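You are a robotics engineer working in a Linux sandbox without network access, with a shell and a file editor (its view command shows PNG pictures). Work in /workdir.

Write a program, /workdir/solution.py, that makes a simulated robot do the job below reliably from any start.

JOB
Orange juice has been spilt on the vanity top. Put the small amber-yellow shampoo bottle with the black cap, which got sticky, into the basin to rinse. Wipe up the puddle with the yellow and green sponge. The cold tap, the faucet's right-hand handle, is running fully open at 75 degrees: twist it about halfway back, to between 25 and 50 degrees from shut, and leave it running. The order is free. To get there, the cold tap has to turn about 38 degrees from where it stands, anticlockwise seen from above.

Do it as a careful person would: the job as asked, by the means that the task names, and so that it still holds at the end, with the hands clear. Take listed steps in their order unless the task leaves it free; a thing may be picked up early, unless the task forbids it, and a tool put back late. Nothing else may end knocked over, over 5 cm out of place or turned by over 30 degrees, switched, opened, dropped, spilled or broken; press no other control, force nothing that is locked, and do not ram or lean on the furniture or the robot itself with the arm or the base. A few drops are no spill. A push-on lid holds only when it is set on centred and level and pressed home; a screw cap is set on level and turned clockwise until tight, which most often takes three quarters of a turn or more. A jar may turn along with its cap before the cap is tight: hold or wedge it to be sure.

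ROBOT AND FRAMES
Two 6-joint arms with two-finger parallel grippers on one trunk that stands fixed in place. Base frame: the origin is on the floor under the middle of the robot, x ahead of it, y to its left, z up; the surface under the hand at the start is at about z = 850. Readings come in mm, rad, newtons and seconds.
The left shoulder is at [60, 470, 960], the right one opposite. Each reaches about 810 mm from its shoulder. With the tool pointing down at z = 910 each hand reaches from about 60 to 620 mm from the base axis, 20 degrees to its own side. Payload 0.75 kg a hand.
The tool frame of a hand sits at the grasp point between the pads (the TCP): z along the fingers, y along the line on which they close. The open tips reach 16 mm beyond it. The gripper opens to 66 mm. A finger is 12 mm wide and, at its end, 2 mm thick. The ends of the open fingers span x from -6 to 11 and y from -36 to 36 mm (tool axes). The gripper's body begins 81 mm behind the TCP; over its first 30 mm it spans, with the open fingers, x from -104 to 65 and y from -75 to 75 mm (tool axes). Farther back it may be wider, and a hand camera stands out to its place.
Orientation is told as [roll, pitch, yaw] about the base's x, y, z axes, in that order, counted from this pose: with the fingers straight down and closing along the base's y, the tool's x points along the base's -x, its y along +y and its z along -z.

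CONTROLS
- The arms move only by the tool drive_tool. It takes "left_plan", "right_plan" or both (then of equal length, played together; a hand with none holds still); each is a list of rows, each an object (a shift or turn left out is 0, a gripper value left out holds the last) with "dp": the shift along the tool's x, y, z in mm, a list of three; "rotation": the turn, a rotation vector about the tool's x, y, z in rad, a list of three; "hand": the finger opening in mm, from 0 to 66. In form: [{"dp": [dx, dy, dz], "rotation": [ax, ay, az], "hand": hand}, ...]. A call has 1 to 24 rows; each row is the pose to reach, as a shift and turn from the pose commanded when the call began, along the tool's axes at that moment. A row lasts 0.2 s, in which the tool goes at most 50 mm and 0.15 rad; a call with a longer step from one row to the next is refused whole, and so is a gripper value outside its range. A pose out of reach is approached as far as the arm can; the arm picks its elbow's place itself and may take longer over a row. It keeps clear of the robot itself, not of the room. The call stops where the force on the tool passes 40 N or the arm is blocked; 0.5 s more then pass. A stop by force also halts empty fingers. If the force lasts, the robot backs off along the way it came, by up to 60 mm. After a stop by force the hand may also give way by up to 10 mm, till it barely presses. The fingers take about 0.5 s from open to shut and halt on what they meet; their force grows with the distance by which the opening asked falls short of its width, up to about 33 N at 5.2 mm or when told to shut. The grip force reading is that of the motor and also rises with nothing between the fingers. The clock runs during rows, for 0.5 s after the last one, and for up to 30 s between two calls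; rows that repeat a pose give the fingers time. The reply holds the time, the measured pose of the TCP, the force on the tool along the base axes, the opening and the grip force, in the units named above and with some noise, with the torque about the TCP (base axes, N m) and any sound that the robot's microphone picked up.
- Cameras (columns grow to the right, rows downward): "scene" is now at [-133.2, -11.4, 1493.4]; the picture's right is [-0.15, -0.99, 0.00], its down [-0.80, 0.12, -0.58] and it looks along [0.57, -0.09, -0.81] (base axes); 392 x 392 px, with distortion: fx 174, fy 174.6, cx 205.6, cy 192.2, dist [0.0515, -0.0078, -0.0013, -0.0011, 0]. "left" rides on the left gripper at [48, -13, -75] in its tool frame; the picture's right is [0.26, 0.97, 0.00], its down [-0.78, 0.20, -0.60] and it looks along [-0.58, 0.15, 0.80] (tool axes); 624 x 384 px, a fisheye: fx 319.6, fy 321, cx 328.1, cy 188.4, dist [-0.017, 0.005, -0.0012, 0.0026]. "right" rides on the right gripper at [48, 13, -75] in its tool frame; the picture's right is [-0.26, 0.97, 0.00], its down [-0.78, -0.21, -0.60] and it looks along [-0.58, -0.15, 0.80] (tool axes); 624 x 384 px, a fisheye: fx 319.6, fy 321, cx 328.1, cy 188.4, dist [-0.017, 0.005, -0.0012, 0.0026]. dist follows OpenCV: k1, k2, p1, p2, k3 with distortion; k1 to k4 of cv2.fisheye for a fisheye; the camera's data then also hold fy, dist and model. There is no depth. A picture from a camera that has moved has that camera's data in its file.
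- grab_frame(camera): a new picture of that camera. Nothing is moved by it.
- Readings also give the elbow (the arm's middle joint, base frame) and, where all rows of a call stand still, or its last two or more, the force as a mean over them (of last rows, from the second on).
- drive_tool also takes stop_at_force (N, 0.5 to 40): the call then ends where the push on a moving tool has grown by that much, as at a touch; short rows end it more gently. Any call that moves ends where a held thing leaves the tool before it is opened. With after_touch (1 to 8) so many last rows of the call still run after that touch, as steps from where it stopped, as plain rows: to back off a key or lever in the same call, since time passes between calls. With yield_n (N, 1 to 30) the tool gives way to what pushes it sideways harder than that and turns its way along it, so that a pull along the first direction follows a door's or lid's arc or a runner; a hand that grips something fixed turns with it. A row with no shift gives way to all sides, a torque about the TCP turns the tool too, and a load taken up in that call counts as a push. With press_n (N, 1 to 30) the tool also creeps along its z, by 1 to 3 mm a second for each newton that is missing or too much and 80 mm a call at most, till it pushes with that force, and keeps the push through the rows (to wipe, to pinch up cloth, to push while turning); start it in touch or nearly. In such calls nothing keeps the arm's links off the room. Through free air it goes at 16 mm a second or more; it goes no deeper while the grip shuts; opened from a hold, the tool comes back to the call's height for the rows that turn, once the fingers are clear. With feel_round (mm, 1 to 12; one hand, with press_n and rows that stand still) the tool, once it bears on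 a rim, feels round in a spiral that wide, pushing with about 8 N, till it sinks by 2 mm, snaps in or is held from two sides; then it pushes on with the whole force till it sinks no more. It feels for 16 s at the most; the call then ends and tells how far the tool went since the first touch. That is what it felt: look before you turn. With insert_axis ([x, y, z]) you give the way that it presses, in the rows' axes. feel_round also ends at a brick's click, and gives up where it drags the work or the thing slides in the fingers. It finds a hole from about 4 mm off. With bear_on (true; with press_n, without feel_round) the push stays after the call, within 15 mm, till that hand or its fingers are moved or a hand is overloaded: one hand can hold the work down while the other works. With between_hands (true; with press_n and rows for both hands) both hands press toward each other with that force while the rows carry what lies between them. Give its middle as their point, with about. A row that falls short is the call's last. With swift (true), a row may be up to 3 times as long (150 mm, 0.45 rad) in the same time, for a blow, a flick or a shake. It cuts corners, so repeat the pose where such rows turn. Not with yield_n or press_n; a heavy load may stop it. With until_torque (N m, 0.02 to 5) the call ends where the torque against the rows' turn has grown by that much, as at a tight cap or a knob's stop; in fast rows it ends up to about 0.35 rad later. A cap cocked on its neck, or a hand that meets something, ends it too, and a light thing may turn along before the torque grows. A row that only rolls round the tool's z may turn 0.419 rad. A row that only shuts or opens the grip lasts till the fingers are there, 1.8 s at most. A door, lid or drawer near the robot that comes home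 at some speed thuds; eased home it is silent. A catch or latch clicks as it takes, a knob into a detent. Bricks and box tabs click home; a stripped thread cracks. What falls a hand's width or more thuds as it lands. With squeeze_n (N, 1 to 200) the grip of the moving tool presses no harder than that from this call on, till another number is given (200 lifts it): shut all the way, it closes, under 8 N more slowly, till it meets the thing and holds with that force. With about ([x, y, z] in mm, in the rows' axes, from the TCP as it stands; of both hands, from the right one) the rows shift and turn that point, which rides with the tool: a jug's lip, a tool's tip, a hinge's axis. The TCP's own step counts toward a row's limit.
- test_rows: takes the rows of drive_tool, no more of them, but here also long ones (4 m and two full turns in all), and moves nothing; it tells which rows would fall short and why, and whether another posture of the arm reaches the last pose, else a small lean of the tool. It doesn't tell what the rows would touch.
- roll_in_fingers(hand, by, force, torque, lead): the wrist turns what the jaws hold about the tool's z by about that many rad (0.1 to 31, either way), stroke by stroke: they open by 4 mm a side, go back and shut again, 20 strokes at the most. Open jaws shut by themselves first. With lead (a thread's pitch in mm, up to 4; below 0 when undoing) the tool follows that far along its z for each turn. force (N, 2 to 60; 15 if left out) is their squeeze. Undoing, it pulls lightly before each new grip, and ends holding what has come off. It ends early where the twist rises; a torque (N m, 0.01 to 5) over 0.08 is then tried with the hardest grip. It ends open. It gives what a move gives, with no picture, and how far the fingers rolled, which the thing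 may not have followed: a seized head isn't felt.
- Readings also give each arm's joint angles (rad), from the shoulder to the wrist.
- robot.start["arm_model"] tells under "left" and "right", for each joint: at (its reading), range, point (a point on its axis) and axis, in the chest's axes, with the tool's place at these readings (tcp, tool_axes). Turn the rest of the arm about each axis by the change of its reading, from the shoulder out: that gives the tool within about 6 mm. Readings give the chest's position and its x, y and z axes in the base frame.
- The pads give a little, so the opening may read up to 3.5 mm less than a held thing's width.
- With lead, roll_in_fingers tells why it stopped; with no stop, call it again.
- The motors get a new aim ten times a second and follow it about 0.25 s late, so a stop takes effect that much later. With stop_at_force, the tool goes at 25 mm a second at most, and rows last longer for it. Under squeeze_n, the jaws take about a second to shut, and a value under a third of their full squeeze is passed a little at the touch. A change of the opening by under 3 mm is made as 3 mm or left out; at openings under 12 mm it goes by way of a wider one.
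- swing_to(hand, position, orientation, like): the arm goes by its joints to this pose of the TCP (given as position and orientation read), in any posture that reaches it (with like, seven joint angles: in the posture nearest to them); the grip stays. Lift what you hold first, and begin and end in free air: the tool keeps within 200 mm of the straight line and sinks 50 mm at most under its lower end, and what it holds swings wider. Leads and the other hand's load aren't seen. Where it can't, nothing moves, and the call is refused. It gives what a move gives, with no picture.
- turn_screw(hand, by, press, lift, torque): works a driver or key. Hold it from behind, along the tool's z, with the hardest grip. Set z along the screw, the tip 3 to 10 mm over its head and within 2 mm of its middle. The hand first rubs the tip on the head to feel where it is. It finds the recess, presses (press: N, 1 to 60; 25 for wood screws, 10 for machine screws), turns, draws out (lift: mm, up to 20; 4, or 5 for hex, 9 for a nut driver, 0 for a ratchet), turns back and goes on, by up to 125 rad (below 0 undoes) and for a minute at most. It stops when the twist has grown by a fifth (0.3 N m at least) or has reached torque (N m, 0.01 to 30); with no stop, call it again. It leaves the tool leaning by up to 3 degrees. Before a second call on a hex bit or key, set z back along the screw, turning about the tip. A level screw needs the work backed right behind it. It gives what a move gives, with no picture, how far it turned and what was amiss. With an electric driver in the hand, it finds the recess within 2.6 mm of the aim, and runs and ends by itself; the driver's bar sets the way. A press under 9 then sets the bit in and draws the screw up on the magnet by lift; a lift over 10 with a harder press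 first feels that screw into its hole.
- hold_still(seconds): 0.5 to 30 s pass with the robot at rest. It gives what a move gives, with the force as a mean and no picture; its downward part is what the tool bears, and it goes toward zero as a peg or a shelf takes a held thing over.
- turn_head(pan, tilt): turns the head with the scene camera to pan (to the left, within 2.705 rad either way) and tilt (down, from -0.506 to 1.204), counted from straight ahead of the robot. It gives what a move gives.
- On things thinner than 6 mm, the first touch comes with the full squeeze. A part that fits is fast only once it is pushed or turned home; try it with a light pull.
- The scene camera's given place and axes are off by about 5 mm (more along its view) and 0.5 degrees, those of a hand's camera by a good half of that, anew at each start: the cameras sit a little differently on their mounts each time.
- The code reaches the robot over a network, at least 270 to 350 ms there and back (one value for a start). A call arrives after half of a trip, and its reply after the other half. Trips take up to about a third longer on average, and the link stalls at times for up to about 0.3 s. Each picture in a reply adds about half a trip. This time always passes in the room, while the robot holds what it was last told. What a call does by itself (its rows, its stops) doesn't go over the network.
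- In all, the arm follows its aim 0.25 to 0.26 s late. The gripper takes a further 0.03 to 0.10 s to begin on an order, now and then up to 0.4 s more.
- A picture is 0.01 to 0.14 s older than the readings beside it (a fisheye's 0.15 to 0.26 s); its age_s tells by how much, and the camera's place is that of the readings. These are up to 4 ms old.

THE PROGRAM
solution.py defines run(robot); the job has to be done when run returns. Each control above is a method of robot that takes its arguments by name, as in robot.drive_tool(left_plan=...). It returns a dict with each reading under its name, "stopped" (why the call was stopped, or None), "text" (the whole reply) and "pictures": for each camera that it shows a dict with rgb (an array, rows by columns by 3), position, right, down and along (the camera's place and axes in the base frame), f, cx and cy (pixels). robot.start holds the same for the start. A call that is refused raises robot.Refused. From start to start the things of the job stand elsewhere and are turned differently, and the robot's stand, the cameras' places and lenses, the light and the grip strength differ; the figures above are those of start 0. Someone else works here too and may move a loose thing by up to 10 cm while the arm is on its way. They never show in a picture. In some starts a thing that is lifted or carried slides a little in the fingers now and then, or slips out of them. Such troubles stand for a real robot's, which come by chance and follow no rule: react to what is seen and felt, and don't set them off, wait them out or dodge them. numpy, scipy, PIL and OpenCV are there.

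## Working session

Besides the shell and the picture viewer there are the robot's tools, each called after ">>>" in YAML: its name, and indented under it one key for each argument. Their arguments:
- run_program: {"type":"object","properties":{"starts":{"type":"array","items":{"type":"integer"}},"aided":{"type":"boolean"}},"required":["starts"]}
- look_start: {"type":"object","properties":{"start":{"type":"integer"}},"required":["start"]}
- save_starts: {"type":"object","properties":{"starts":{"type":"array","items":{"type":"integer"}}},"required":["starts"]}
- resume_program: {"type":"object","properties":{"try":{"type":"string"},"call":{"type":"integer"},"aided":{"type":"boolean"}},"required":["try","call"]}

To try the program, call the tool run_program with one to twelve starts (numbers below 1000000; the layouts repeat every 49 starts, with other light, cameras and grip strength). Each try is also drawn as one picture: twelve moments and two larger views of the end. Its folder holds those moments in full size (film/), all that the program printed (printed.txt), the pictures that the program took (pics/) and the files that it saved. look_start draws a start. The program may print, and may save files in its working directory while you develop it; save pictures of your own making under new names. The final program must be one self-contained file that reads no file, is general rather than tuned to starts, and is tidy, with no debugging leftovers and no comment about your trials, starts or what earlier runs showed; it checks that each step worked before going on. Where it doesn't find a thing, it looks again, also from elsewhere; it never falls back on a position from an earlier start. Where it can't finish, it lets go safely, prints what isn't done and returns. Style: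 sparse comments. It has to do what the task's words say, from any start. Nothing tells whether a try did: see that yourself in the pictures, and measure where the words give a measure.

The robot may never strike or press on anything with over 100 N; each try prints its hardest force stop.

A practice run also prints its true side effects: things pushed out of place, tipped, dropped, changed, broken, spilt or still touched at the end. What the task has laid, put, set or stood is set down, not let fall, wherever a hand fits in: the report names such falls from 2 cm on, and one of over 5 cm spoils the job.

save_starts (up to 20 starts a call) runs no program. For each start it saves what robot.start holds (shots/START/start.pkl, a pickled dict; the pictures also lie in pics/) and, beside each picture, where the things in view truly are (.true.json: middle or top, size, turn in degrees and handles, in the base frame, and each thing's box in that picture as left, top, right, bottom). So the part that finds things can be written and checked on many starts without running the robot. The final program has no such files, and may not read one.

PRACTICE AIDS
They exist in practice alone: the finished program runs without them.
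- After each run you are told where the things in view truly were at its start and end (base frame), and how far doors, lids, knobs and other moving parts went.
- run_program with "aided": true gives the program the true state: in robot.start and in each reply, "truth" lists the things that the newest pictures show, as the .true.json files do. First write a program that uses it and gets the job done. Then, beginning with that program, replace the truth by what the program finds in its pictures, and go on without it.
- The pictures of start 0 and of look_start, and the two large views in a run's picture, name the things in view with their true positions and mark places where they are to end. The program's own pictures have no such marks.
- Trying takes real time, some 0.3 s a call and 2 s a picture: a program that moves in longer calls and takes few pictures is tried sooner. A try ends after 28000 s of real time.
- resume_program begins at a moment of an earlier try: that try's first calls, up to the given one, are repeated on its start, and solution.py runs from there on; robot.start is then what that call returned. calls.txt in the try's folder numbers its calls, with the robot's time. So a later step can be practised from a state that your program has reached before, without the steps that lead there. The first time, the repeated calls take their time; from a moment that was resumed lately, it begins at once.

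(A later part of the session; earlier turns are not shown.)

```bash
cd /workdir; ls; ls dev; cat dev/core.py
```

```text
dev
pics
runs
shots
solution.py
start0
tab.py
base.py
cam.py
core.py
find.py
go.sh
kin.py
lib.py
mont.py
proxy.py
t1.py
t2.py
t3.py
t4.py
t5.py
t6.py
t7.py
t8.py
t9.py
u1.py
u10.py
u11.py
u2.py
u3.py
u4.py
u5.py
u6.py
u7.py
u8.py
u9.py
vision.py
x1.py
x2.py
x3.py
x4.py
x5.py
xc.py
from collections import namedtuple

import cv2
import numpy as np
from scipy.optimize import least_squares
from scipy.spatial.transform import Rotation

rad, deg = np.radians, np.degrees
norm = np.linalg.norm
UP = np.array([0.0, 0.0, 1.0])
TOOL_DOWN = np.diag([-1.0, 1.0, -1.0])
LEVER = np.array([1, 1, 1, 200, 200, 200.0])
TOP = 850.0
SPONGE = np.array([96.0, 66.0])

Thing = namedtuple("Thing", "middle axis fit")


def turn(vector):
    return cv2.Rodrigues(np.asarray(vector, float))[0]


def turn_of(matrix):
    return Rotation.from_matrix(matrix).as_rotvec()


def heading(angle):
    return np.array([np.cos(angle), np.sin(angle), 0.0])


def attitude(yaw, lean=0.0, roll=0.0):
    """Tool axes: fingers down, leaning toward yaw about their closing line, rolled sideways."""
    return turn(UP * yaw) @ turn([roll, 0, 0]) @ turn([0, -lean, 0]) @ TOOL_DOWN


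class Arm:
    """Kinematics and friction-compensated motion of one arm. Poses are true ones, as far as calibrated."""

    JOINTS = [0, 1, 3, 4, 5, 6]
    STICTION = np.array([4.0, 15.0, 6.0, 3.0, 4.0, 4.0]) * 1e-3
    DROOP = np.array([0.0, -0.012, 0.0, 0.0, 0.0, 0.0])

    def __init__(self, robot, side):
        self.robot, self.side = robot, side
        model = robot.start["arm_model"][side]
        chest = np.array(robot.start["chest position"], float)
        self.zero, self.limits, axes, points = (
            np.array(model[key], float)[self.JOINTS] for key in ("at", "range", "axis", "point"))
        self.axes = axes / norm(axes, axis=1, keepdims=True)
        self.points = points + chest
        self.tcp = np.array(model["tcp"]) + chest
        self.tool_axes = Rotation.from_matrix(np.array(model["tool_axes"]).T).as_matrix()
        self.shoulder = self.points[1]
        self.slack, self.offset = np.zeros(6), np.zeros(6)
        self.shift, self.twist = np.zeros(3), np.eye(3)
        self.read(robot.start)

    def read(self, reply):
        self.reply, self.width = reply, reply[self.side + "_gripper_width"]
        euler = Rotation.from_euler("xyz", reply[self.side + "_orientation"])
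        self.read_p, self.read_R = np.array(reply[self.side + "_position"], float), euler.as_matrix() @ TOOL_DOWN
        q = np.array(reply[self.side + "_joint angles"])[self.JOINTS]
        self.joints = q + self.step_to(self.read_p, self.read_R, q, 60)[0]

    def forward(self, q):
        R, t, axes, points = np.eye(3), np.zeros(3), [], []
        for axis, point, angle in zip(self.axes, self.points, q - self.zero):
            axes.append(R @ axis)
            points.append(R @ point + t)
            step = turn(axis * angle)
            R, t = R @ step, t + R @ (point - step @ point)
        p, axes = R @ self.tcp + t, np.array(axes)
        return p, R @ self.tool_axes, np.vstack([np.cross(axes, p - np.array(points)).T, axes.T])

    def step_to(self, p, R, q, damping):
        at, axes, J = self.forward(q)
        error, J = LEVER * np.r_[p - at, turn_of(R @ axes.T)], LEVER[:, None] * J
        return np.linalg.solve(J.T @ J + damping ** 2 * np.eye(6), J.T @ error), norm(error)

    def inverse(self, p, R, q):
        p, R, q = p - self.shift, self.twist.T @ R, q + self.offset
        for _ in range(40):
            step, error = self.step_to(p, R, q, 2)
            if error < 0.02:
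                break
            q = q + step * min(1.0, 0.3 / np.abs(step).max())
            q[2] = max(q[2], 0.25)
        return q - self.offset

    def pose(self):
        p, R, _ = self.forward(self.joints + self.offset)
        return p + self.shift, self.twist @ R

    def spare(self, p, R):
        """How much farther the wrist could reach at this pose."""
        return 597 - norm(p - 200 * R[:, 2] - self.shoulder)

    def drive(self, aims, **options):
        """Pass through joint aims; each joint's command leads by its stiction in the way that it moves."""
        q, slack = self.joints, self.slack
        start = q
        command = first = q + self.STICTION * slack
        p0, R0, _ = self.forward(command + self.DROOP)
        rows = []
        for aim in aims:
            slack = np.clip(slack + (aim - q) / (0.15 * self.STICTION + 0.001), -1, 1)
            q, command = aim, aim + self.STICTION * slack
            p1, R1, _ = self.forward(command + self.DROOP)
            rows.append({"dp": (R0.T @ (p1 - p0)).tolist(), "rotation": turn_of(R0.T @ R1).tolist()})
        self.read(self.robot.drive_tool(**{self.side + "_plan": rows}, **options))
        moved = self.joints - start
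        left = np.clip(self.slack + (command - first - moved) / self.STICTION, -1, 1)
        self.slack = np.where((np.abs(moved) > 0.004) & (moved * slack > 0) & (np.abs(slack) > 0.9), slack, left)
        return self.reply["stopped"]

    def follow(self, poses, step=21.0, **options):
        """Go through poses in straight lines; tells why it was stopped, if it was."""
        aims, q, (p0, R0) = [], self.joints, self.pose()
        for p, R in poses:
            twist = turn_of(R0.T @ R)
            n = int(max(1, np.ceil(norm(p - p0) / step), np.ceil(norm(twist) / 0.08)))
            for k in range(1, n + 1):
                aim = self.inverse(p0 + (p - p0) * k / n, R0 @ turn(twist * k / n), q)
                (pa, Ra, _), (pb, Rb, _) = self.forward(q), self.forward(aim)
                parts = 1 + int(max(norm(pb - pa) / 22, norm(turn_of(Ra.T @ Rb)) / 0.085))
                aims += list(np.linspace(q, aim, parts + 1)[1:])
                q = aim
            p0, R0 = p, R
        for part in np.array_split(aims, -(-len(aims) // 24)):
            stopped = self.drive(part, **options)
            if stopped:
                return stopped
        return None

    def go(self, p, R, step=21.0, within=None, **options):
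        stopped = self.follow([(p, R)], step, **options)
        for _ in range(4 if within else 0):
            if stopped or norm(self.pose()[0] - p) < within:
                break
            stopped = self.follow([(p, R)])
        return stopped

    def grip(self, width, **options):
        self.read(self.robot.drive_tool(**{self.side + "_plan": [{"hand": float(width)}] * 2}, **options))
```

```bash
cd /workdir; cat dev/vision.py; cat dev/find.py
```

```text
class View:
    """A picture with its lens and its camera's pose."""

    def __init__(self, picture):
        self.rgb = np.ascontiguousarray(picture["rgb"])
        self.gray = cv2.cvtColor(self.rgb, cv2.COLOR_RGB2GRAY)
        self.p = np.array(picture["position"], float)
        self.R = Rotation.from_matrix(np.array([picture[k] for k in ("right", "down", "along")]).T).as_matrix()
        self.K = np.array([[picture["f"], 0, picture["cx"]], [0, picture["fy"], picture["cy"]], [0, 0, 1.0]])
        self.dist = np.array(picture["dist"], float)
        self.fisheye = picture["model"] == "fisheye"

    def pixels(self, points):
        return self.lens((np.asarray(points, float) - self.p) @ self.R)

    def lens(self, local):
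        x, y, z = np.moveaxis(local, -1, 0)
        k = self.dist
        if self.fisheye:
            r = np.hypot(x, y) + 1e-9
            t = np.arctan2(r, z)
            gain = t * np.polyval([k[3], k[2], k[1], k[0], 1], t * t) / r
            a, b = x * gain, y * gain
        else:
            x, y = x / np.maximum(z, 1e-3), y / np.maximum(z, 1e-3)
            r2 = np.minimum(x * x + y * y, 4)
            gain = np.polyval([k[4], k[1], k[0], 1], r2)
            a = x * gain + 2 * k[2] * x * y + k[3] * (r2 + 2 * x * x)
            b = y * gain + 2 * k[3] * x * y + k[2] * (r2 + 2 * y * y)
        return np.stack([a * self.K[0, 0] + self.K[0, 2], b * self.K[1, 1] + self.K[1, 2]], -1)

    def rays(self, pixels):
        undistort = cv2.fisheye.undistortPoints if self.fisheye else cv2.undistortPoints
        flat = undistort(np.asarray(pixels, float).reshape(-1, 1, 2), self.K, self.dist).reshape(-1, 2)
        rays = np.c_[flat, np.ones(len(flat))] @ self.R.T
        return rays / norm(rays, axis=1, keepdims=True)

    def on_level(self, pixels, z):
        rays = self.rays(pixels)
        return self.p + rays * ((z - self.p[2]) / np.minimum(rays[:, 2:], -1e-3))

    def sample(self, image, points):
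        return lookup(image, self.pixels(points))

    def classify(self, stone):
        """Masks of the colours that matter, judged against the stone's own colour."""
        self.red, self.warm, self.light = np.moveaxis(tint(cv2.GaussianBlur(self.rgb, (0, 0), 1)) - stone, -1, 0)
        red, warm, light = self.red, self.warm, self.light
        self.green = mask((red < -0.2) & (warm > -0.16))
        self.amber = mask((warm > 0.42) & (red > 0.07 + 0.16 * warm) & (red < 0.15 + 0.35 * warm))
        self.yellow = mask((warm > 0.28) & (red > -0.08) & (red <= 0.07 + 0.16 * warm) & (light > -0.5))
        self.juice = mask((red > 0.16) & (warm > 0) & (warm < 0.45) & (light > -0.15))
        self.white = mask((warm < -0.04) & (red > -0.2) & (light > 0.2), 5)
        self.body = np.maximum(self.amber, mask((light > -0.1) & (warm < 0.42), 3) * 0.8)
        self.cap = mask((light < 0.15) & (red > 0.04 + 0.3 * warm) & (warm < 0.3), 3)
        shade = mask((cv2.GaussianBlur(light, (0, 0), 1.5) < -0.6) & (self.green + self.amber == 0), 13)
        self.clear = cv2.erode(1 - shade, np.ones((9, 9)), borderValue=0)


def tint(rgb):
    red, green, blue = np.moveaxis(np.log(rgb.astype(np.float32) + 6), -1, 0)
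    return np.stack([red - green, green - blue, green], -1)


def mask(condition, size=3):
    return cv2.morphologyEx(condition.astype(np.float32), cv2.MORPH_OPEN, np.ones((size, size)))


def blobs(image, least):
    """Index arrays (row, column) of an image's connected patches, largest first."""
    _, labels, stats, _ = cv2.connectedComponentsWithStats((image > 0.5).astype(np.uint8))
    order = 1 + np.argsort(-stats[1:, cv2.CC_STAT_AREA])
    return [np.argwhere(labels == i) for i in order[:12] if stats[i, cv2.CC_STAT_AREA] >= least]


def lookup(image, pixels, mode=cv2.INTER_LINEAR):
    """Values of an image at an array of pixels; zero outside it."""
    flat = np.clip(pixels, -9, 9999).astype(np.float32).reshape(-1, 2)
    padded = np.resize(flat, (-(-len(flat) // 512), 512, 2))
    values = cv2.remap(image, padded, None, mode).reshape((-1,) + image.shape[2:])
    return values[:len(flat)].reshape(pixels.shape[:-1] + image.shape[2:])


def level_grid(low, high, step, z=TOP):
    x, y = np.meshgrid(np.arange(low[0], high[0], step), np.arange(low[1], high[1], step), indexing="ij")
    return np.stack([x, y, np.full(x.shape, z)], -1)


def mount_offset(views, offset, axes):
    """Where a hand camera sits in its tool frame, from the outline of the open fingertips."""
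    shade = np.mean([np.log(view.gray.astype(np.float32) + 20) for view in views], 0)
    edges = [((-11, 35.5, -9), (-2.1, 33.1, 16)), ((-2.1, 33.1, 16), (7.5, 33.1, 16)), ((7.5, 35.4, 16), (13, 45.1, -9))]
    points, normals = [], []
    for side in (-1, 1):
        inside = views[0].lens((np.array([0, 36 * side, 0]) - offset) @ axes)
        for a, b in edges:
            edge = np.linspace(a, b, 20)[2:-2] * [1, side, 1]
            pixels = views[0].lens((edge - offset) @ axes)
            normal = (pixels[-1] - pixels[0])[::-1] * [1, -1]
            normal *= np.sign(normal @ (pixels.mean(0) - inside)) / norm(normal)
            points.append(edge)
            normals.append(np.tile(normal, (len(edge), 1)))
    points, normals = np.vstack(points), np.vstack(normals)
    for step, count, blur in ((1.5, 6, 3.0), (0.5, 4, 1.5), (0.2, 3, 1.0)):
        tries = offset + step * (np.indices((2 * count + 1,) * 3).reshape(3, -1).T - count)
        pixels = views[0].lens((points - tries[:, None]) @ axes)
        soft = cv2.GaussianBlur(shade, (0, 0), blur)
        contrast = lookup(soft, pixels + normals * blur) - lookup(soft, pixels - normals * blur)
        offset = tries[np.argmax(contrast.mean(1))]
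    return offset


OFFSET_SPREAD = rad([2, 1, 1, 4, 1.5, 1.5])
PLAY = np.array([1.2, 1.2, 1.2, 0.004, 0.004, 0.004])


class Survey:
    """Finds the true pose of each hand picture, and the arms' joint offsets, by matching the grain of the stone."""

    def __init__(self, robot, arms):
        self.robot, self.arms = robot, arms
        self.views, self.links = [], []
        self.sift = cv2.SIFT_create(2000, contrastThreshold=0.025)
        for arm in arms:
            view = View(robot.start["pictures"][arm.side])
            arm.lens_axes = arm.read_R.T @ view.R
            arm.lens_given = arm.lens_place = arm.read_R.T @ (view.p - arm.read_p)
            arm.stone = np.array([0.02, 0.2, 4.6], np.float32)
        for arm in arms:
            self.add(arm, robot.start["pictures"][arm.side])

    def look(self, arm):
        return self.add(arm, self.robot.grab_frame(camera=arm.side)["pictures"][arm.side])

    def add(self, arm, picture):
        view = View(picture)
        view.arm, view.width, view.joints = arm, arm.width, arm.joints
        self.place(view, *arm.pose())
        self.describe(view)
        others = sorted((v for v in self.views if v.matched or not self.links),
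                        key=lambda v: norm(v.p - view.p) + 250 * norm(v.R[:, 2] - view.R[:, 2]))
        links = [link for link in (self.match(view, other) for other in others[:5]) if link]
        self.views.append(view)
        self.links += links
        view.matched = bool(links)
        for link in links:
            link[1].matched = True
        if links:
            self.adjust(*((self.views, self.links) if len(self.views) < 8 else ([view], links)))
            spots = view.lens(np.vstack([link[2] for link in links]))
            arm.stone = np.median(tint(lookup(cv2.blur(view.rgb, (7, 7)), spots)), 0)
        view.classify(arm.stone)
        return view

    @staticmethod
    def place(view, p, R):
        view.tool_p, view.tool_R = p, R
        view.p, view.R = p + R @ view.arm.lens_place, R @ view.arm.lens_axes

    def describe(self, view):
        height = max(view.p[2] - TOP, 40)
        step, span = max(0.7, height / 250), min(520, 2 * height + 110)
        low = np.maximum(view.p[:2] - span, [150, -900])
        grid = level_grid(low, np.maximum(np.minimum(view.p[:2] + span, [765, 900]), low + 50), step)
        pixels = view.pixels(grid)
        inside = cv2.erode(lookup(np.ones_like(view.gray), pixels), np.ones((9, 9)))
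        keys, view.marks = self.sift.detectAndCompute(lookup(view.gray, pixels, cv2.INTER_CUBIC), inside)
        spots = low + step * np.array([key.pt[::-1] for key in keys]).reshape(-1, 2)
        local = (np.c_[spots, np.full(len(spots), TOP)] - view.p) @ view.R
        view.mark_rays = local / norm(local, axis=1, keepdims=True)

    @staticmethod
    def hits(view, local):
        """Points of the top along rays, their slopes by the view's shift and twist, and their scatter."""
        rays = local @ view.R.T
        rays[:, 2] = np.minimum(rays[:, 2], -0.02)
        length = (TOP - view.p[2]) / rays[:, 2]
        points = view.p + rays * length[:, None]
        slide = np.concatenate([np.tile(np.eye(2), (len(rays), 1, 1)), -(rays[:, :2] / rays[:, 2:])[..., None]], 2)
        swing = np.cross((points - view.tool_p)[:, None], slide)
        return points[:, :2], np.concatenate([slide, swing], 2), np.abs(length) / np.sqrt(-rays[:, 2]) / 450

    def match(self, a, b):
        if min(len(a.mark_rays), len(b.mark_rays)) < 30:
            return None
        pairs = np.array([(m.queryIdx, m.trainIdx) for m, second in cv2.BFMatcher().knnMatch(a.marks, b.marks, k=2)
                          if m.distance < 0.85 * second.distance], int).reshape(-1, 2)
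        rays_a, rays_b = a.mark_rays[pairs[:, 0]], b.mark_rays[pairs[:, 1]]
        at_a, at_b = self.hits(a, rays_a)[0], self.hits(b, rays_b)[0]
        near = np.flatnonzero(norm(at_a - at_b, axis=1) < 110)
        if len(near) < 25:
            return None
        _, fits = cv2.findHomography(at_a[near], at_b[near], cv2.USAC_MAGSAC, 2.5)
        good = near[fits.ravel() > 0] if fits is not None else []
        if len(good) < 25:
            return None
        return a, b, rays_a[good], rays_b[good]

    @staticmethod
    def misfit(view):
        p, R, J = view.arm.forward(view.joints + view.arm.offset)
        return np.r_[view.tool_p - p, turn_of(view.tool_R @ R.T)], J

    def adjust(self, views, links):
        slot = {id(part): np.arange(6 * i, 6 * i + 6) for i, part in enumerate(views + self.arms)}
        for spread in (20, 8, 3, 1.5, 1, 1):
            H, g = np.zeros((6 * len(slot),) * 2), np.zeros(6 * len(slot))

            def weigh(parts, J, error):
                J = J[:, np.repeat([id(part) in slot for part in parts], 6)]
                at = np.concatenate([slot[id(part)] for part in parts if id(part) in slot])
                H[np.ix_(at, at)] += J.T @ J
                g[at] += J.T @ error

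            for arm in self.arms:
                weigh([arm], np.diag(1 / OFFSET_SPREAD), arm.offset / OFFSET_SPREAD)
            for view in self.views:
                if view.matched or id(view) in slot:
                    error, J = self.misfit(view)
                    weigh([view, view.arm], np.c_[np.eye(6), -J] / PLAY[:, None], error / PLAY)
            for a, b, rays_a, rays_b in links:
                some = slice(None, None, max(1, len(rays_a) // 120))
                (at_a, Ja, sa), (at_b, Jb, sb) = self.hits(a, rays_a[some]), self.hits(b, rays_b[some])
                scatter = np.hypot(sa, sb)[:, None]
                error = (at_a - at_b) / scatter
                J = np.concatenate([Ja, -Jb], 2) / scatter[..., None]
                J[:, :, [2, 8]] -= error[..., None] / (a.p[2] + b.p[2] - 2 * TOP)
                weight = 0.5 / np.sqrt(1 + (error ** 2).sum(1, keepdims=True) / spread ** 2)
                weigh([a, b], (J * weight[..., None]).reshape(-1, 12), (error * weight).ravel())
            steps = -np.linalg.solve(H, g)
            for view in views:
                step = steps[slot[id(view)]]
                self.place(view, view.tool_p + step[:3], turn(step[3:]) @ view.tool_R)
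            for arm in self.arms:
                arm.offset = arm.offset + steps[slot[id(arm)]]
        for view in views:
            error = self.misfit(view)[0]
            view.arm.shift, view.arm.twist = error[:3], turn(error[3:])

    def calibrate(self):
        for arm in self.arms:
            views = [view for view in self.views if view.arm is arm and view.width > 64]
            arm.lens_place = mount_offset(views, arm.lens_given, arm.lens_axes)
        for view in self.views:
            self.place(view, view.tool_p, view.tool_R)
        self.adjust(self.views, self.links)


def find_sponge(view):
    """Middle (on the top) and heading of the sponge lying green side up, and the share of it that is seen."""
    best = None
    for blob in blobs(view.green, 150)[:3]:
        middle = view.on_level(blob.mean(0)[::-1], TOP + 29)[0]
        if norm(middle - view.p) > 600:
            continue
        grid = level_grid(middle - 100, middle + 100, 2, TOP + 29)
        green = view.sample(view.green, grid)
        evidence = green - view.sample(view.clear * (1 - view.green), grid)
        offsets = level_grid([-60, -60], [61, 61], 2, 0)
        for angle in rad(np.arange(-90, 90, 5)):
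            shape = (sponge_outline(offsets, angle) < 0).astype(np.float32)
            scores = cv2.filter2D(evidence, -1, shape / shape.sum(), borderType=cv2.BORDER_CONSTANT)
            at = np.unravel_index(np.argmax(scores), scores.shape)
            if scores[at] > max(0.4, 0.85 * green.sum() / shape.sum(), best[0] if best else 0):
                best = scores[at], grid[at], angle
    if not best:
        return None
    seen, middle, angle = best
    edge = np.argwhere((view.green > cv2.erode(view.green, np.ones((3, 3)))) & (view.clear > 0))[:, ::-1]
    levels = np.array([view.on_level(edge, TOP + height) for height in (26, 31)])
    levels = levels[:, np.abs(sponge_outline(levels[0] - middle, angle)) < 10]

    def misfit(x):
        gaps = sponge_outline(levels - middle - [x[0], x[1], 0], angle + x[2] / 50).min(0)
        return np.r_[gaps - x[3], 0.2 * x[:3], 3 * x[3]]

    x = least_squares(misfit, np.zeros(4), loss="cauchy").x
    return Thing(np.r_[middle[:2] + x[:2], TOP], heading(angle + x[2] / 50), seen)


def sponge_outline(offsets, angle):
    sides = np.abs(offsets @ np.array([heading(angle), heading(angle + np.pi / 2)]).T) - SPONGE / 2 + 7
    return norm(np.maximum(sides, 0), axis=-1) + np.minimum(sides.max(-1), 0) - 7


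def bottle_scores(view, middles, axes):
    """How well the picture fits bottles with these middles and axes; 1 is a perfect fit."""
    middles, axes = np.broadcast_arrays(middles, axes)
    side = np.cross(axes, middles - view.p)
    side /= norm(side, axis=1, keepdims=True)
    frames = np.stack([axes, side, np.cross(axes, side)], 1)

    def band(heights, radius, angles, image):
        h, a = (part.ravel() for part in np.meshgrid(heights, rad(angles)))
        points = np.c_[h - 44, radius * np.sin(a), radius * np.cos(a)]
        return view.sample(image, middles[:, None] + points @ frames).mean(1)

    front, back = np.arange(-80, 81, 20), np.arange(100, 261, 20)
    amber = (band([3, 8], 15, front, view.amber) + 2 * band([61, 64, 67], 14.5, front, view.amber)) / 3
    body = band(np.arange(14, 58, 7), 15, front, view.body)
    cap = (band([77, 81, 85], 11, front, view.cap) + band([88], 10, back, view.cap)) / 2
    around = band(np.arange(2, 68, 6), 18, [-90, 90], view.amber) + band([-2], 16, front, view.amber) / 2
    stray = band([76, 80, 84], 11.5, front, view.amber) + band([89], 14, back, view.cap) / 2
    return 0.5 * amber + 0.25 * body + 0.25 * cap - 0.4 * around - 0.25 * stray


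def fit_bottle(view, middle, axis, shifts, turns):
    """Climb to the best fit, moving the bottle only along the given shifts and about the given turns."""
    steps = np.indices((3,) * (len(shifts) + len(turns))).reshape(len(shifts) + len(turns), -1).T - 1.0
    for size in (4, 4, 4, 2, 2, 2, 1, 1, 0.5):
        middles = middle + size * steps[:, :len(shifts)] @ shifts
        axes = axis + size / 40 * np.cross(steps[:, len(shifts):] @ turns, axis)
        axes /= norm(axes, axis=1, keepdims=True)
        scores = bottle_scores(view, middles, axes)
        best = np.argmax(scores - 1e-4 * np.abs(steps).sum(1))
        middle, axis = middles[best], axes[best]
    return Thing(middle, axis, scores[best])


def find_bottle(view, floor=TOP):
    """The bottle standing or lying on a level floor."""
    found, level = [], np.eye(3)[:2]
    patches = blobs(view.amber, 25)[:4]
    spots = np.vstack([patch[np.linspace(0, len(patch) - 1, 9).astype(int), ::-1] for patch in patches] or [[0, 0]])
    around = level_grid([-12, -12], [13, 13], 6, 0).reshape(-1, 3)
    standing = np.vstack([view.on_level(spots, floor + height) for height in (5, 35, 62)])
    standing[:, 2] = floor + 44
    middles = (standing[:, None] + around).reshape(-1, 3)
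    found.append(fit_bottle(view, middles[np.argmax(bottle_scores(view, middles, UP))], UP, level, np.zeros((0, 3))))
    axes = np.array([heading(a) for a in rad(np.arange(0, 360, 15))])
    middles = (view.on_level(spots, floor + 16)[:, None, None] + np.array([-20, 0, 20, 38])[:, None, None] * axes)
    middles, axes = (part.reshape(-1, 3) for part in np.broadcast_arrays(middles, axes))
    best = np.argmax(bottle_scores(view, middles, axes))
    found.append(fit_bottle(view, middles[best], axes[best], level, UP[None]))
    best = max(found, key=lambda thing: thing.fit)
    return best if best.fit > 0.5 and norm(best.middle - view.p) < 600 else None
```

```bash
cd /workdir; cat dev/xc.py; echo ------; cat dev/x5.py; echo ------; cat dev/proxy.py; echo -----; cat dev/lib.py; echo ----; cat dev/go.sh; cat dev/mont.py
```

```text
np.set_printoptions(precision=1,suppress=True,linewidth=200)
class X:
    def __init__(s,robot):
        s.robot=robot; s.L,s.R=Arm(robot,'left'),Arm(robot,'right'); s.S=Survey(robot,[s.L,s.R]); s.T={}
        s.note(robot.start)
    def note(s,r):
        t=r.get('truth',[])
        if isinstance(t,dict): t=t.get('things',t)
        for x in t: s.T[x['name']]=x
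    def look(s,a):
        r=s.robot.grab_frame(camera=a.side); s.note(r); v=s.S.add(a,r['pictures'][a.side])
        print('  look',a.side,v.matched,'true',v.tool_p,'res',a.shift,deg(turn_of(a.twist)),'dq',deg(a.offset))
        return v
    def scene(s):
        r=s.robot.grab_frame(camera='scene'); s.note(r)
    def show(s,a,tag=''):
        r=a.reply; print(tag,a.side,'p',a.pose()[0],'F',r[a.side+'_force'],'w',a.width,'g',r[a.side+'_grasp_force'],r['stopped'],'t',r['clock'])
    def begin(s):
        s.R.go(np.array([330,-330,1060.]),attitude(rad(20))); s.look(s.R)
        s.L.go(np.array([330,220,1060.]),attitude(0)); s.look(s.L)
        s.R.go(np.array([380,-200,1060.]),attitude(rad(0))); s.look(s.R)
        s.L.go(np.array([450,150,1050.]),attitude(0)); s.look(s.L)
        s.S.calibrate()
    def orange(s,v,low=(440,-300),high=(660,-60)):
        g=level_grid(low,high,1.0); c=v.sample(v.rgb,g).astype(float)+8
        m=((c[...,0]>1.3*c[...,1])&(c[...,1]>1.25*c[...,2])&(c[...,0]>90)).astype(np.uint8)
        m=cv2.morphologyEx(m,cv2.MORPH_OPEN,np.ones((3,3)))
        pts=g[m>0]
        print('  orange',len(pts),*( (pts.mean(0),pts.min(0),pts.max(0)) if len(pts) else ()))
        return pts
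    def sponge(s):
        t=s.T['sponge']; c=np.array(t['corners']); e=max((c[1]-c[0])[:2],(c[2]-c[1])[:2],key=norm)
        return np.array(t['centre']),(np.arctan2(e[1],e[0])+np.pi/2)%np.pi-np.pi/2
------
def run(robot):
    x=X(robot); x.begin(); R=x.R; L=x.L
    L.go(np.array([330,130,930.]),attitude(rad(-85),rad(40)))
    R.go(np.array([330,-110,1000.]),attitude(0)); sp=find_sponge(x.look(R)); home=sp.middle
    def side(): x.note(robot.grab_frame(camera='left'))
    def tr(tag):
        t=x.T['sponge']; print(tag,t['centre'],t['top_z'],[c[2] for c in t['corners']]); x.show(R)
    for kind,w,lean,dyaw,depth in (('top',46,25,0,18),('top',46,25,90,18),('top',56,25,45,20),('side',66,25,0,22),('roll',66,25,0,22)):
        print('=====',kind,w,lean,dyaw,depth)
        yaw=(np.arctan2(sp.axis[1],sp.axis[0])+np.pi/2)%np.pi-np.pi/2+rad(dyaw); A=attitude(yaw,rad(lean)); tip=A@[2.5,0,16]
        R.grip(w); R.go(sp.middle+UP*50-tip,A,within=2); s2=find_sponge(x.look(R)); print(sp,s2); sp=s2 or sp
        g=sp.middle+UP*(32-depth)-tip
        if kind=='roll':
            n=np.cross(UP,heading(yaw))
            def pose(rho,dy,dz):
                B=attitude(yaw,rad(lean),rad(rho)); return sp.middle+n*(33+dy)+UP*(32+dz)-B@[2.5,33,16],B
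            R.go(*pose(-14,6,12),within=2); R.go(*pose(-14,6,-10),step=8); x.look(R); side(); tr('first')
            R.go(*pose(-14,-4,-10),step=4); x.look(R); side(); tr('push')
            R.follow([pose(-7,-6,-8),pose(0,-7,-8),pose(0,-7,-depth)],step=4)
        else:
            if kind=='side': R.go(sp.middle+UP*38-tip,A,within=1); s2=find_sponge(x.look(R)); print(s2,R.pose()[0]+tip); g=(s2 or sp).middle+UP*(32-depth)-tip
            R.go(g,A,step=8)
        x.look(R); side(); tr('down')
        R.grip(0,squeeze_n=12); R.grip(0); R.grip(0); p=R.pose()[0]; x.look(R); tr('grip')
        R.go(p+UP*35,A); x.look(R); side(); tr('lift')
        R.go(p,A,step=8); R.follow([(p+heading(yaw)*30,A),(p-heading(yaw)*10,A),(p+heading(yaw)*30,A)],step=12); x.look(R); side(); tr('stroke')
        R.go(p+UP*30,A); q=np.r_[(home-tip)[:2]+[15,0],p[2]+8]; R.go(q+UP*20,A); R.go(q,A,step=8); R.grip(66); R.grip(66); R.go(q+UP*50,A)
        R.go(np.array([330,-110,1000.]),attitude(0)); sp=find_sponge(x.look(R)); tr('free')
        if not sp: break
------

import pickle as _pickle, traceback as _tb
class _Proxy:
    def __init__(s, robot):
        s._r=robot; s.start=robot.start; s.Refused=robot.Refused; s.log=[('start',robot.start,{})]
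    def __getattr__(s, name):
        f=getattr(s._r,name)
        def g(**k):
            o=f(**k); s.log.append((name,o,k)); return o
        return g
_inner=run
def run(robot):
    p=_Proxy(robot)
    try: _inner(p)
    finally: _pickle.dump(p.log,open('log.pkl','wb'))
-----
import pickle, numpy as np, json, time, sys
from PIL import Image
np.set_printoptions(precision=1,suppress=True,linewidth=220)
class Fake:
    def __init__(s,st): s.start=st
def replay(run,upto=None,calib=6):
    log=pickle.load(open(run+'/log.pkl','rb')); r=Fake(log[0][1])
    A={h:Arm(r,h) for h in('left','right')}; S=Survey(r,list(A.values()))
    for n,o,*k in log[1:upto]:
        if 'left_position' in o:
            for a in A.values(): a.read(o)
        for c,p in o.get('pictures',{}).items():
            if c in A:
                S.add(A[c],p)
                if len(S.views)==calib: S.calibrate()
    return S,A,log
----
#!/bin/bash
cd /workdir; f=$1; shift; cat dev/core.py dev/vision.py $(ls dev/find.py dev/job.py 2>/dev/null) dev/lib.py $f > /tmp/u_$$.py; python3 /tmp/u_$$.py "$@"
import sys
from PIL import Image, ImageDraw
out,cols=sys.argv[1],int(sys.argv[2]); fs=sys.argv[3:]
ims=[Image.open(f).convert('RGB') for f in fs]
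w=max(i.width for i in ims); h=max(i.height for i in ims)
W=Image.new('RGB',(w*cols,h*((len(ims)+cols-1)//cols)))
for k,(f,i) in enumerate(zip(fs,ims)):
    if f.endswith(('_left.png','_right.png')): i=i.rotate(180)
    ImageDraw.Draw(i).text((3,3),f.split('/')[-1] if len(set(x.rsplit('/',1)[0] for x in fs))==1 else f[-32:],fill=(255,255,0))
    W.paste(i,(w*(k%cols),h*(k//cols)))
W.save(out)
```

```bash
cd /workdir; ls runs; ls runs/011_start3 runs/011_start3/pics | head -100; grep -v "^  look" runs/011_start3/printed.txt | cut -c1-220
```

```text
002_start1
004_start0
005_start3
005_start8
006_start3
007_start4
008_start0
009_start3
010_start3
011_start3
runs/011_start3:
calls.txt
film
film.png
log.pkl
pics
printed.txt
solution.py

runs/011_start3/pics:
000_left.json
000_left.png
000_right.json
000_right.png
000_scene.json
000_scene.png
002_right.json
002_right.png
005_left.json
005_left.png
007_right.json
007_right.png
010_left.json
010_left.png
014_right.json
014_right.png
018_right.json
018_right.png
020_right.json
020_right.png
021_left.json
021_left.png
026_right.json
026_right.png
029_right.json
029_right.png
030_left.json
030_left.png
034_right.json
034_right.png
035_left.json
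035_left.png
045_right.json
045_right.png
051_right.json
051_right.png
053_right.json
053_right.png
055_left.json
055_left.png
060_right.json
060_right.png
062_right.json
062_right.png
063_left.json
063_left.png
067_right.json
067_right.png
069_left.json
069_left.png
079_right.json
079_right.png
083_right.json
083_right.png
085_right.json
085_right.png
087_left.json
087_left.png
092_right.json
092_right.png
094_right.json
094_right.png
095_left.json
095_left.png
099_right.json
099_right.png
100_left.json
100_left.png
110_right.json
110_right.png
113_right.json
113_right.png
120_right.json
120_right.png
122_right.json
122_right.png
123_left.json
123_left.png
128_right.json
128_right.png
130_right.json
130_right.png
131_left.json
131_left.png
135_right.json
135_right.png
136_left.json
136_left.png
145_right.json
145_right.png
===== top 46 25 0 18
Thing(middle=array([353.8, -89.9, 850. ]), axis=array([ 0.8, -0.5,  0. ]), fit=np.float32(0.9242707)) Thing(middle=array([353.3, -89.7, 850. ]), axis=array([ 0.8, -0.5,  0. ]), fit=np.float32(0.8693165))
down [348.0, -92.0, 865.0] 883.0 [853.0, 854.0, 854.0, 854.0]
 right p [351.8 -86.4 888.8] F [1.5, 3.8, 11.0] w 46.2 g 0.4 None t 28.4
grip [349.0, -92.0, 866.0] 883.0 [853.0, 854.0, 855.0, 855.0]
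 right p [350.9 -86.4 887.5] F [-0.3, -0.2, 8.8] w 0.0 g 13.4 None t 36.4
lift [348.0, -92.0, 866.0] 882.0 [853.0, 853.0, 853.0, 853.0]
 right p [351.2 -86.9 912.9] F [-3.4, -6.2, -2.6] w 0.0 g 12.9 stopped in row 2 (right hand): the held thing left the tool; the commanded pose is now the measured one t 39.1
stroke [366.0, -102.0, 867.0] 887.0 [867.0, 860.0, 859.0, 878.0]
 right p [ 371.8 -100.1  886.5] F [3.7, 15.8, 4.8] w 0.0 g 13.6 None t 45.0
free [347.0, -116.0, 866.0] 882.0 [867.0, 879.0, 879.0, 853.0]
 right p [ 330.3 -110.2 1000.4] F [-0.8, 0.7, -7.6] w 65.5 g 0.0 None t 57.3
===== top 46 25 90 18
Thing(middle=array([ 352.5, -114.4,  850. ]), axis=array([ 0.9, -0.4,  0. ]), fit=np.float32(0.9276349)) Thing(middle=array([ 351.8, -114.3,  850. ]), axis=array([ 0.9, -0.4,  0. ]), fit=np.float32(0.926984))
down [347.0, -116.0, 865.0] 882.0 [866.0, 866.0, 854.0, 853.0]
 right p [ 353.7 -116.6  889.3] F [2.0, -0.1, 14.2] w 45.5 g 0.1 None t 69.0
grip [347.0, -116.0, 866.0] 884.0 [854.0, 855.0, 856.0, 855.0]
 right p [ 352.7 -116.8  886.1] F [-1.0, -1.2, 8.3] w 0.0 g 17.2 None t 76.6
lift [347.0, -116.0, 866.0] 882.0 [853.0, 853.0, 853.0, 853.0]
 right p [ 350.5 -118.1  913.6] F [-1.5, -0.6, -1.2] w 0.0 g 16.4 stopped in row 2 (right hand): the held thing left the tool; the commanded pose is now the measured one t 79.3
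stroke [357.0, -97.0, 867.0] 889.0 [878.0, 866.0, 864.0, 863.0]
 right p [363.8 -93.1 883.9] F [-9.5, -13.4, 7.0] w 0.0 g 17.6 None t 85.3
free [352.0, -104.0, 866.0] 882.0 [879.0, 879.0, 879.0, 879.0]
 right p [ 328.5 -110.  1000.4] F [-10.4, -13.0, -5.1] w 65.7 g 0.0 None t 99.9
===== top 56 25 45 20
Thing(middle=array([ 357.5, -102.1,  850. ]), axis=array([ 0.9, -0.4,  0. ]), fit=np.float32(0.92651325)) Thing(middle=array([ 357.2, -101.7,  850. ]), axis=array([ 0.9, -0.4,  0. ]), fit=np.float32(0.9028572))
down [353.0, -103.0, 865.0] 885.0 [879.0, 863.0, 857.0, 853.0]
 right p [355.1 -99.7 887.1] F [-0.5, 2.0, 14.9] w 55.8 g 0.4 None t 107.6
grip [352.0, -102.0, 866.0] 889.0 [854.0, 856.0, 856.0, 864.0]
 right p [ 356.3 -100.8  885.7] F [-0.2, 1.2, 10.8] w 0.6 g 11.0 None t 115.5
lift [352.0, -104.0, 866.0] 882.0 [853.0, 867.0, 853.0, 853.0]
 right p [ 356.4 -103.2  910.5] F [-1.2, -3.4, -0.4] w 0.0 g 5.5 stopped in row 2 (right hand): the held thing left the tool; the commanded pose is now the measured one t 118.1
stroke [372.0, -91.0, 867.0] 889.0 [877.0, 857.0, 863.0, 856.0]
 right p [380.3 -88.3 883.7] F [-11.8, -11.7, 6.1] w 0.0 g 5.9 None t 124.0
free [363.0, -104.0, 866.0] 882.0 [853.0, 879.0, 853.0, 879.0]
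 right p [ 330.  -109.5 1002.1] F [-10.5, -12.0, -6.1] w 65.6 g 0.0 None t 136.1
===== side 66 25 0 22
Thing(middle=array([ 368.4, -102.1,  850. ]), axis=array([ 0.9, -0.4,  0. ]), fit=np.float32(0.92653674)) Thing(middle=array([ 367.7, -101.5,  850. ]), axis=array([ 0.9, -0.4,  0. ]), fit=np.float32(0.8884316))
Thing(middle=array([ 367.8, -101.5,  850. ]), axis=array([ 0.9, -0.4,  0. ]), fit=np.float32(0.94229674)) [ 367.4 -102.2  889.1]
down [363.0, -103.0, 866.0] 882.0 [879.0, 879.0, 853.0, 853.0]
 right p [363.7 -98.5 879.7] F [0.4, 3.1, 5.8] w 65.6 g 0.3 None t 149.5
grip [364.0, -103.0, 867.0] 883.0 [854.0, 855.0, 855.0, 854.0]
 right p [365.1 -99.  879.5] F [-0.9, -1.8, 5.2] w 30.2 g 10.4 None t 156.5
lift [364.0, -103.0, 893.0] 913.0 [881.0, 883.0, 883.0, 882.0]
 right p [364.6 -99.2 911.2] F [4.6, 8.0, -4.5] w 27.6 g 10.3 None t 159.0
stroke [392.0, -112.0, 867.0] 883.0 [854.0, 856.0, 856.0, 854.0]
 right p [ 393.1 -109.2  880.4] F [-10.5, -9.6, 5.3] w 27.8 g 10.7 None t 165.1
free [320.0, -103.0, 960.0] 998.0 [944.0, 945.0, 976.0, 974.0]
 right p [ 330.1 -109.1 1000.5] F [0.4, 0.2, -8.4] w 66.0 g 0.0 None t 177.2
```

View /workdir/start0/pics/000_scene.png

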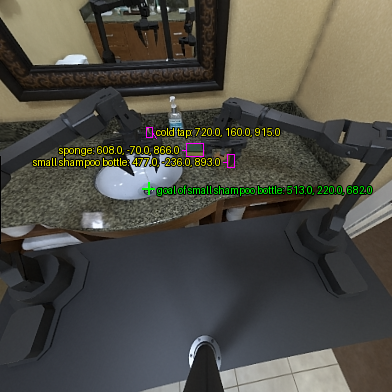

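```bash
cd /workdir/runs/011_start3/pics; python3 ../../../dev/mont.py /tmp/m.png 3 020_right.png 021_left.png 026_right.png 034_right.png 035_left.png 120_right.png 122_right.png 123_left.png 128_right.png 131_left.png 136_left.png 145_right.png
```

```text
(no output)
```

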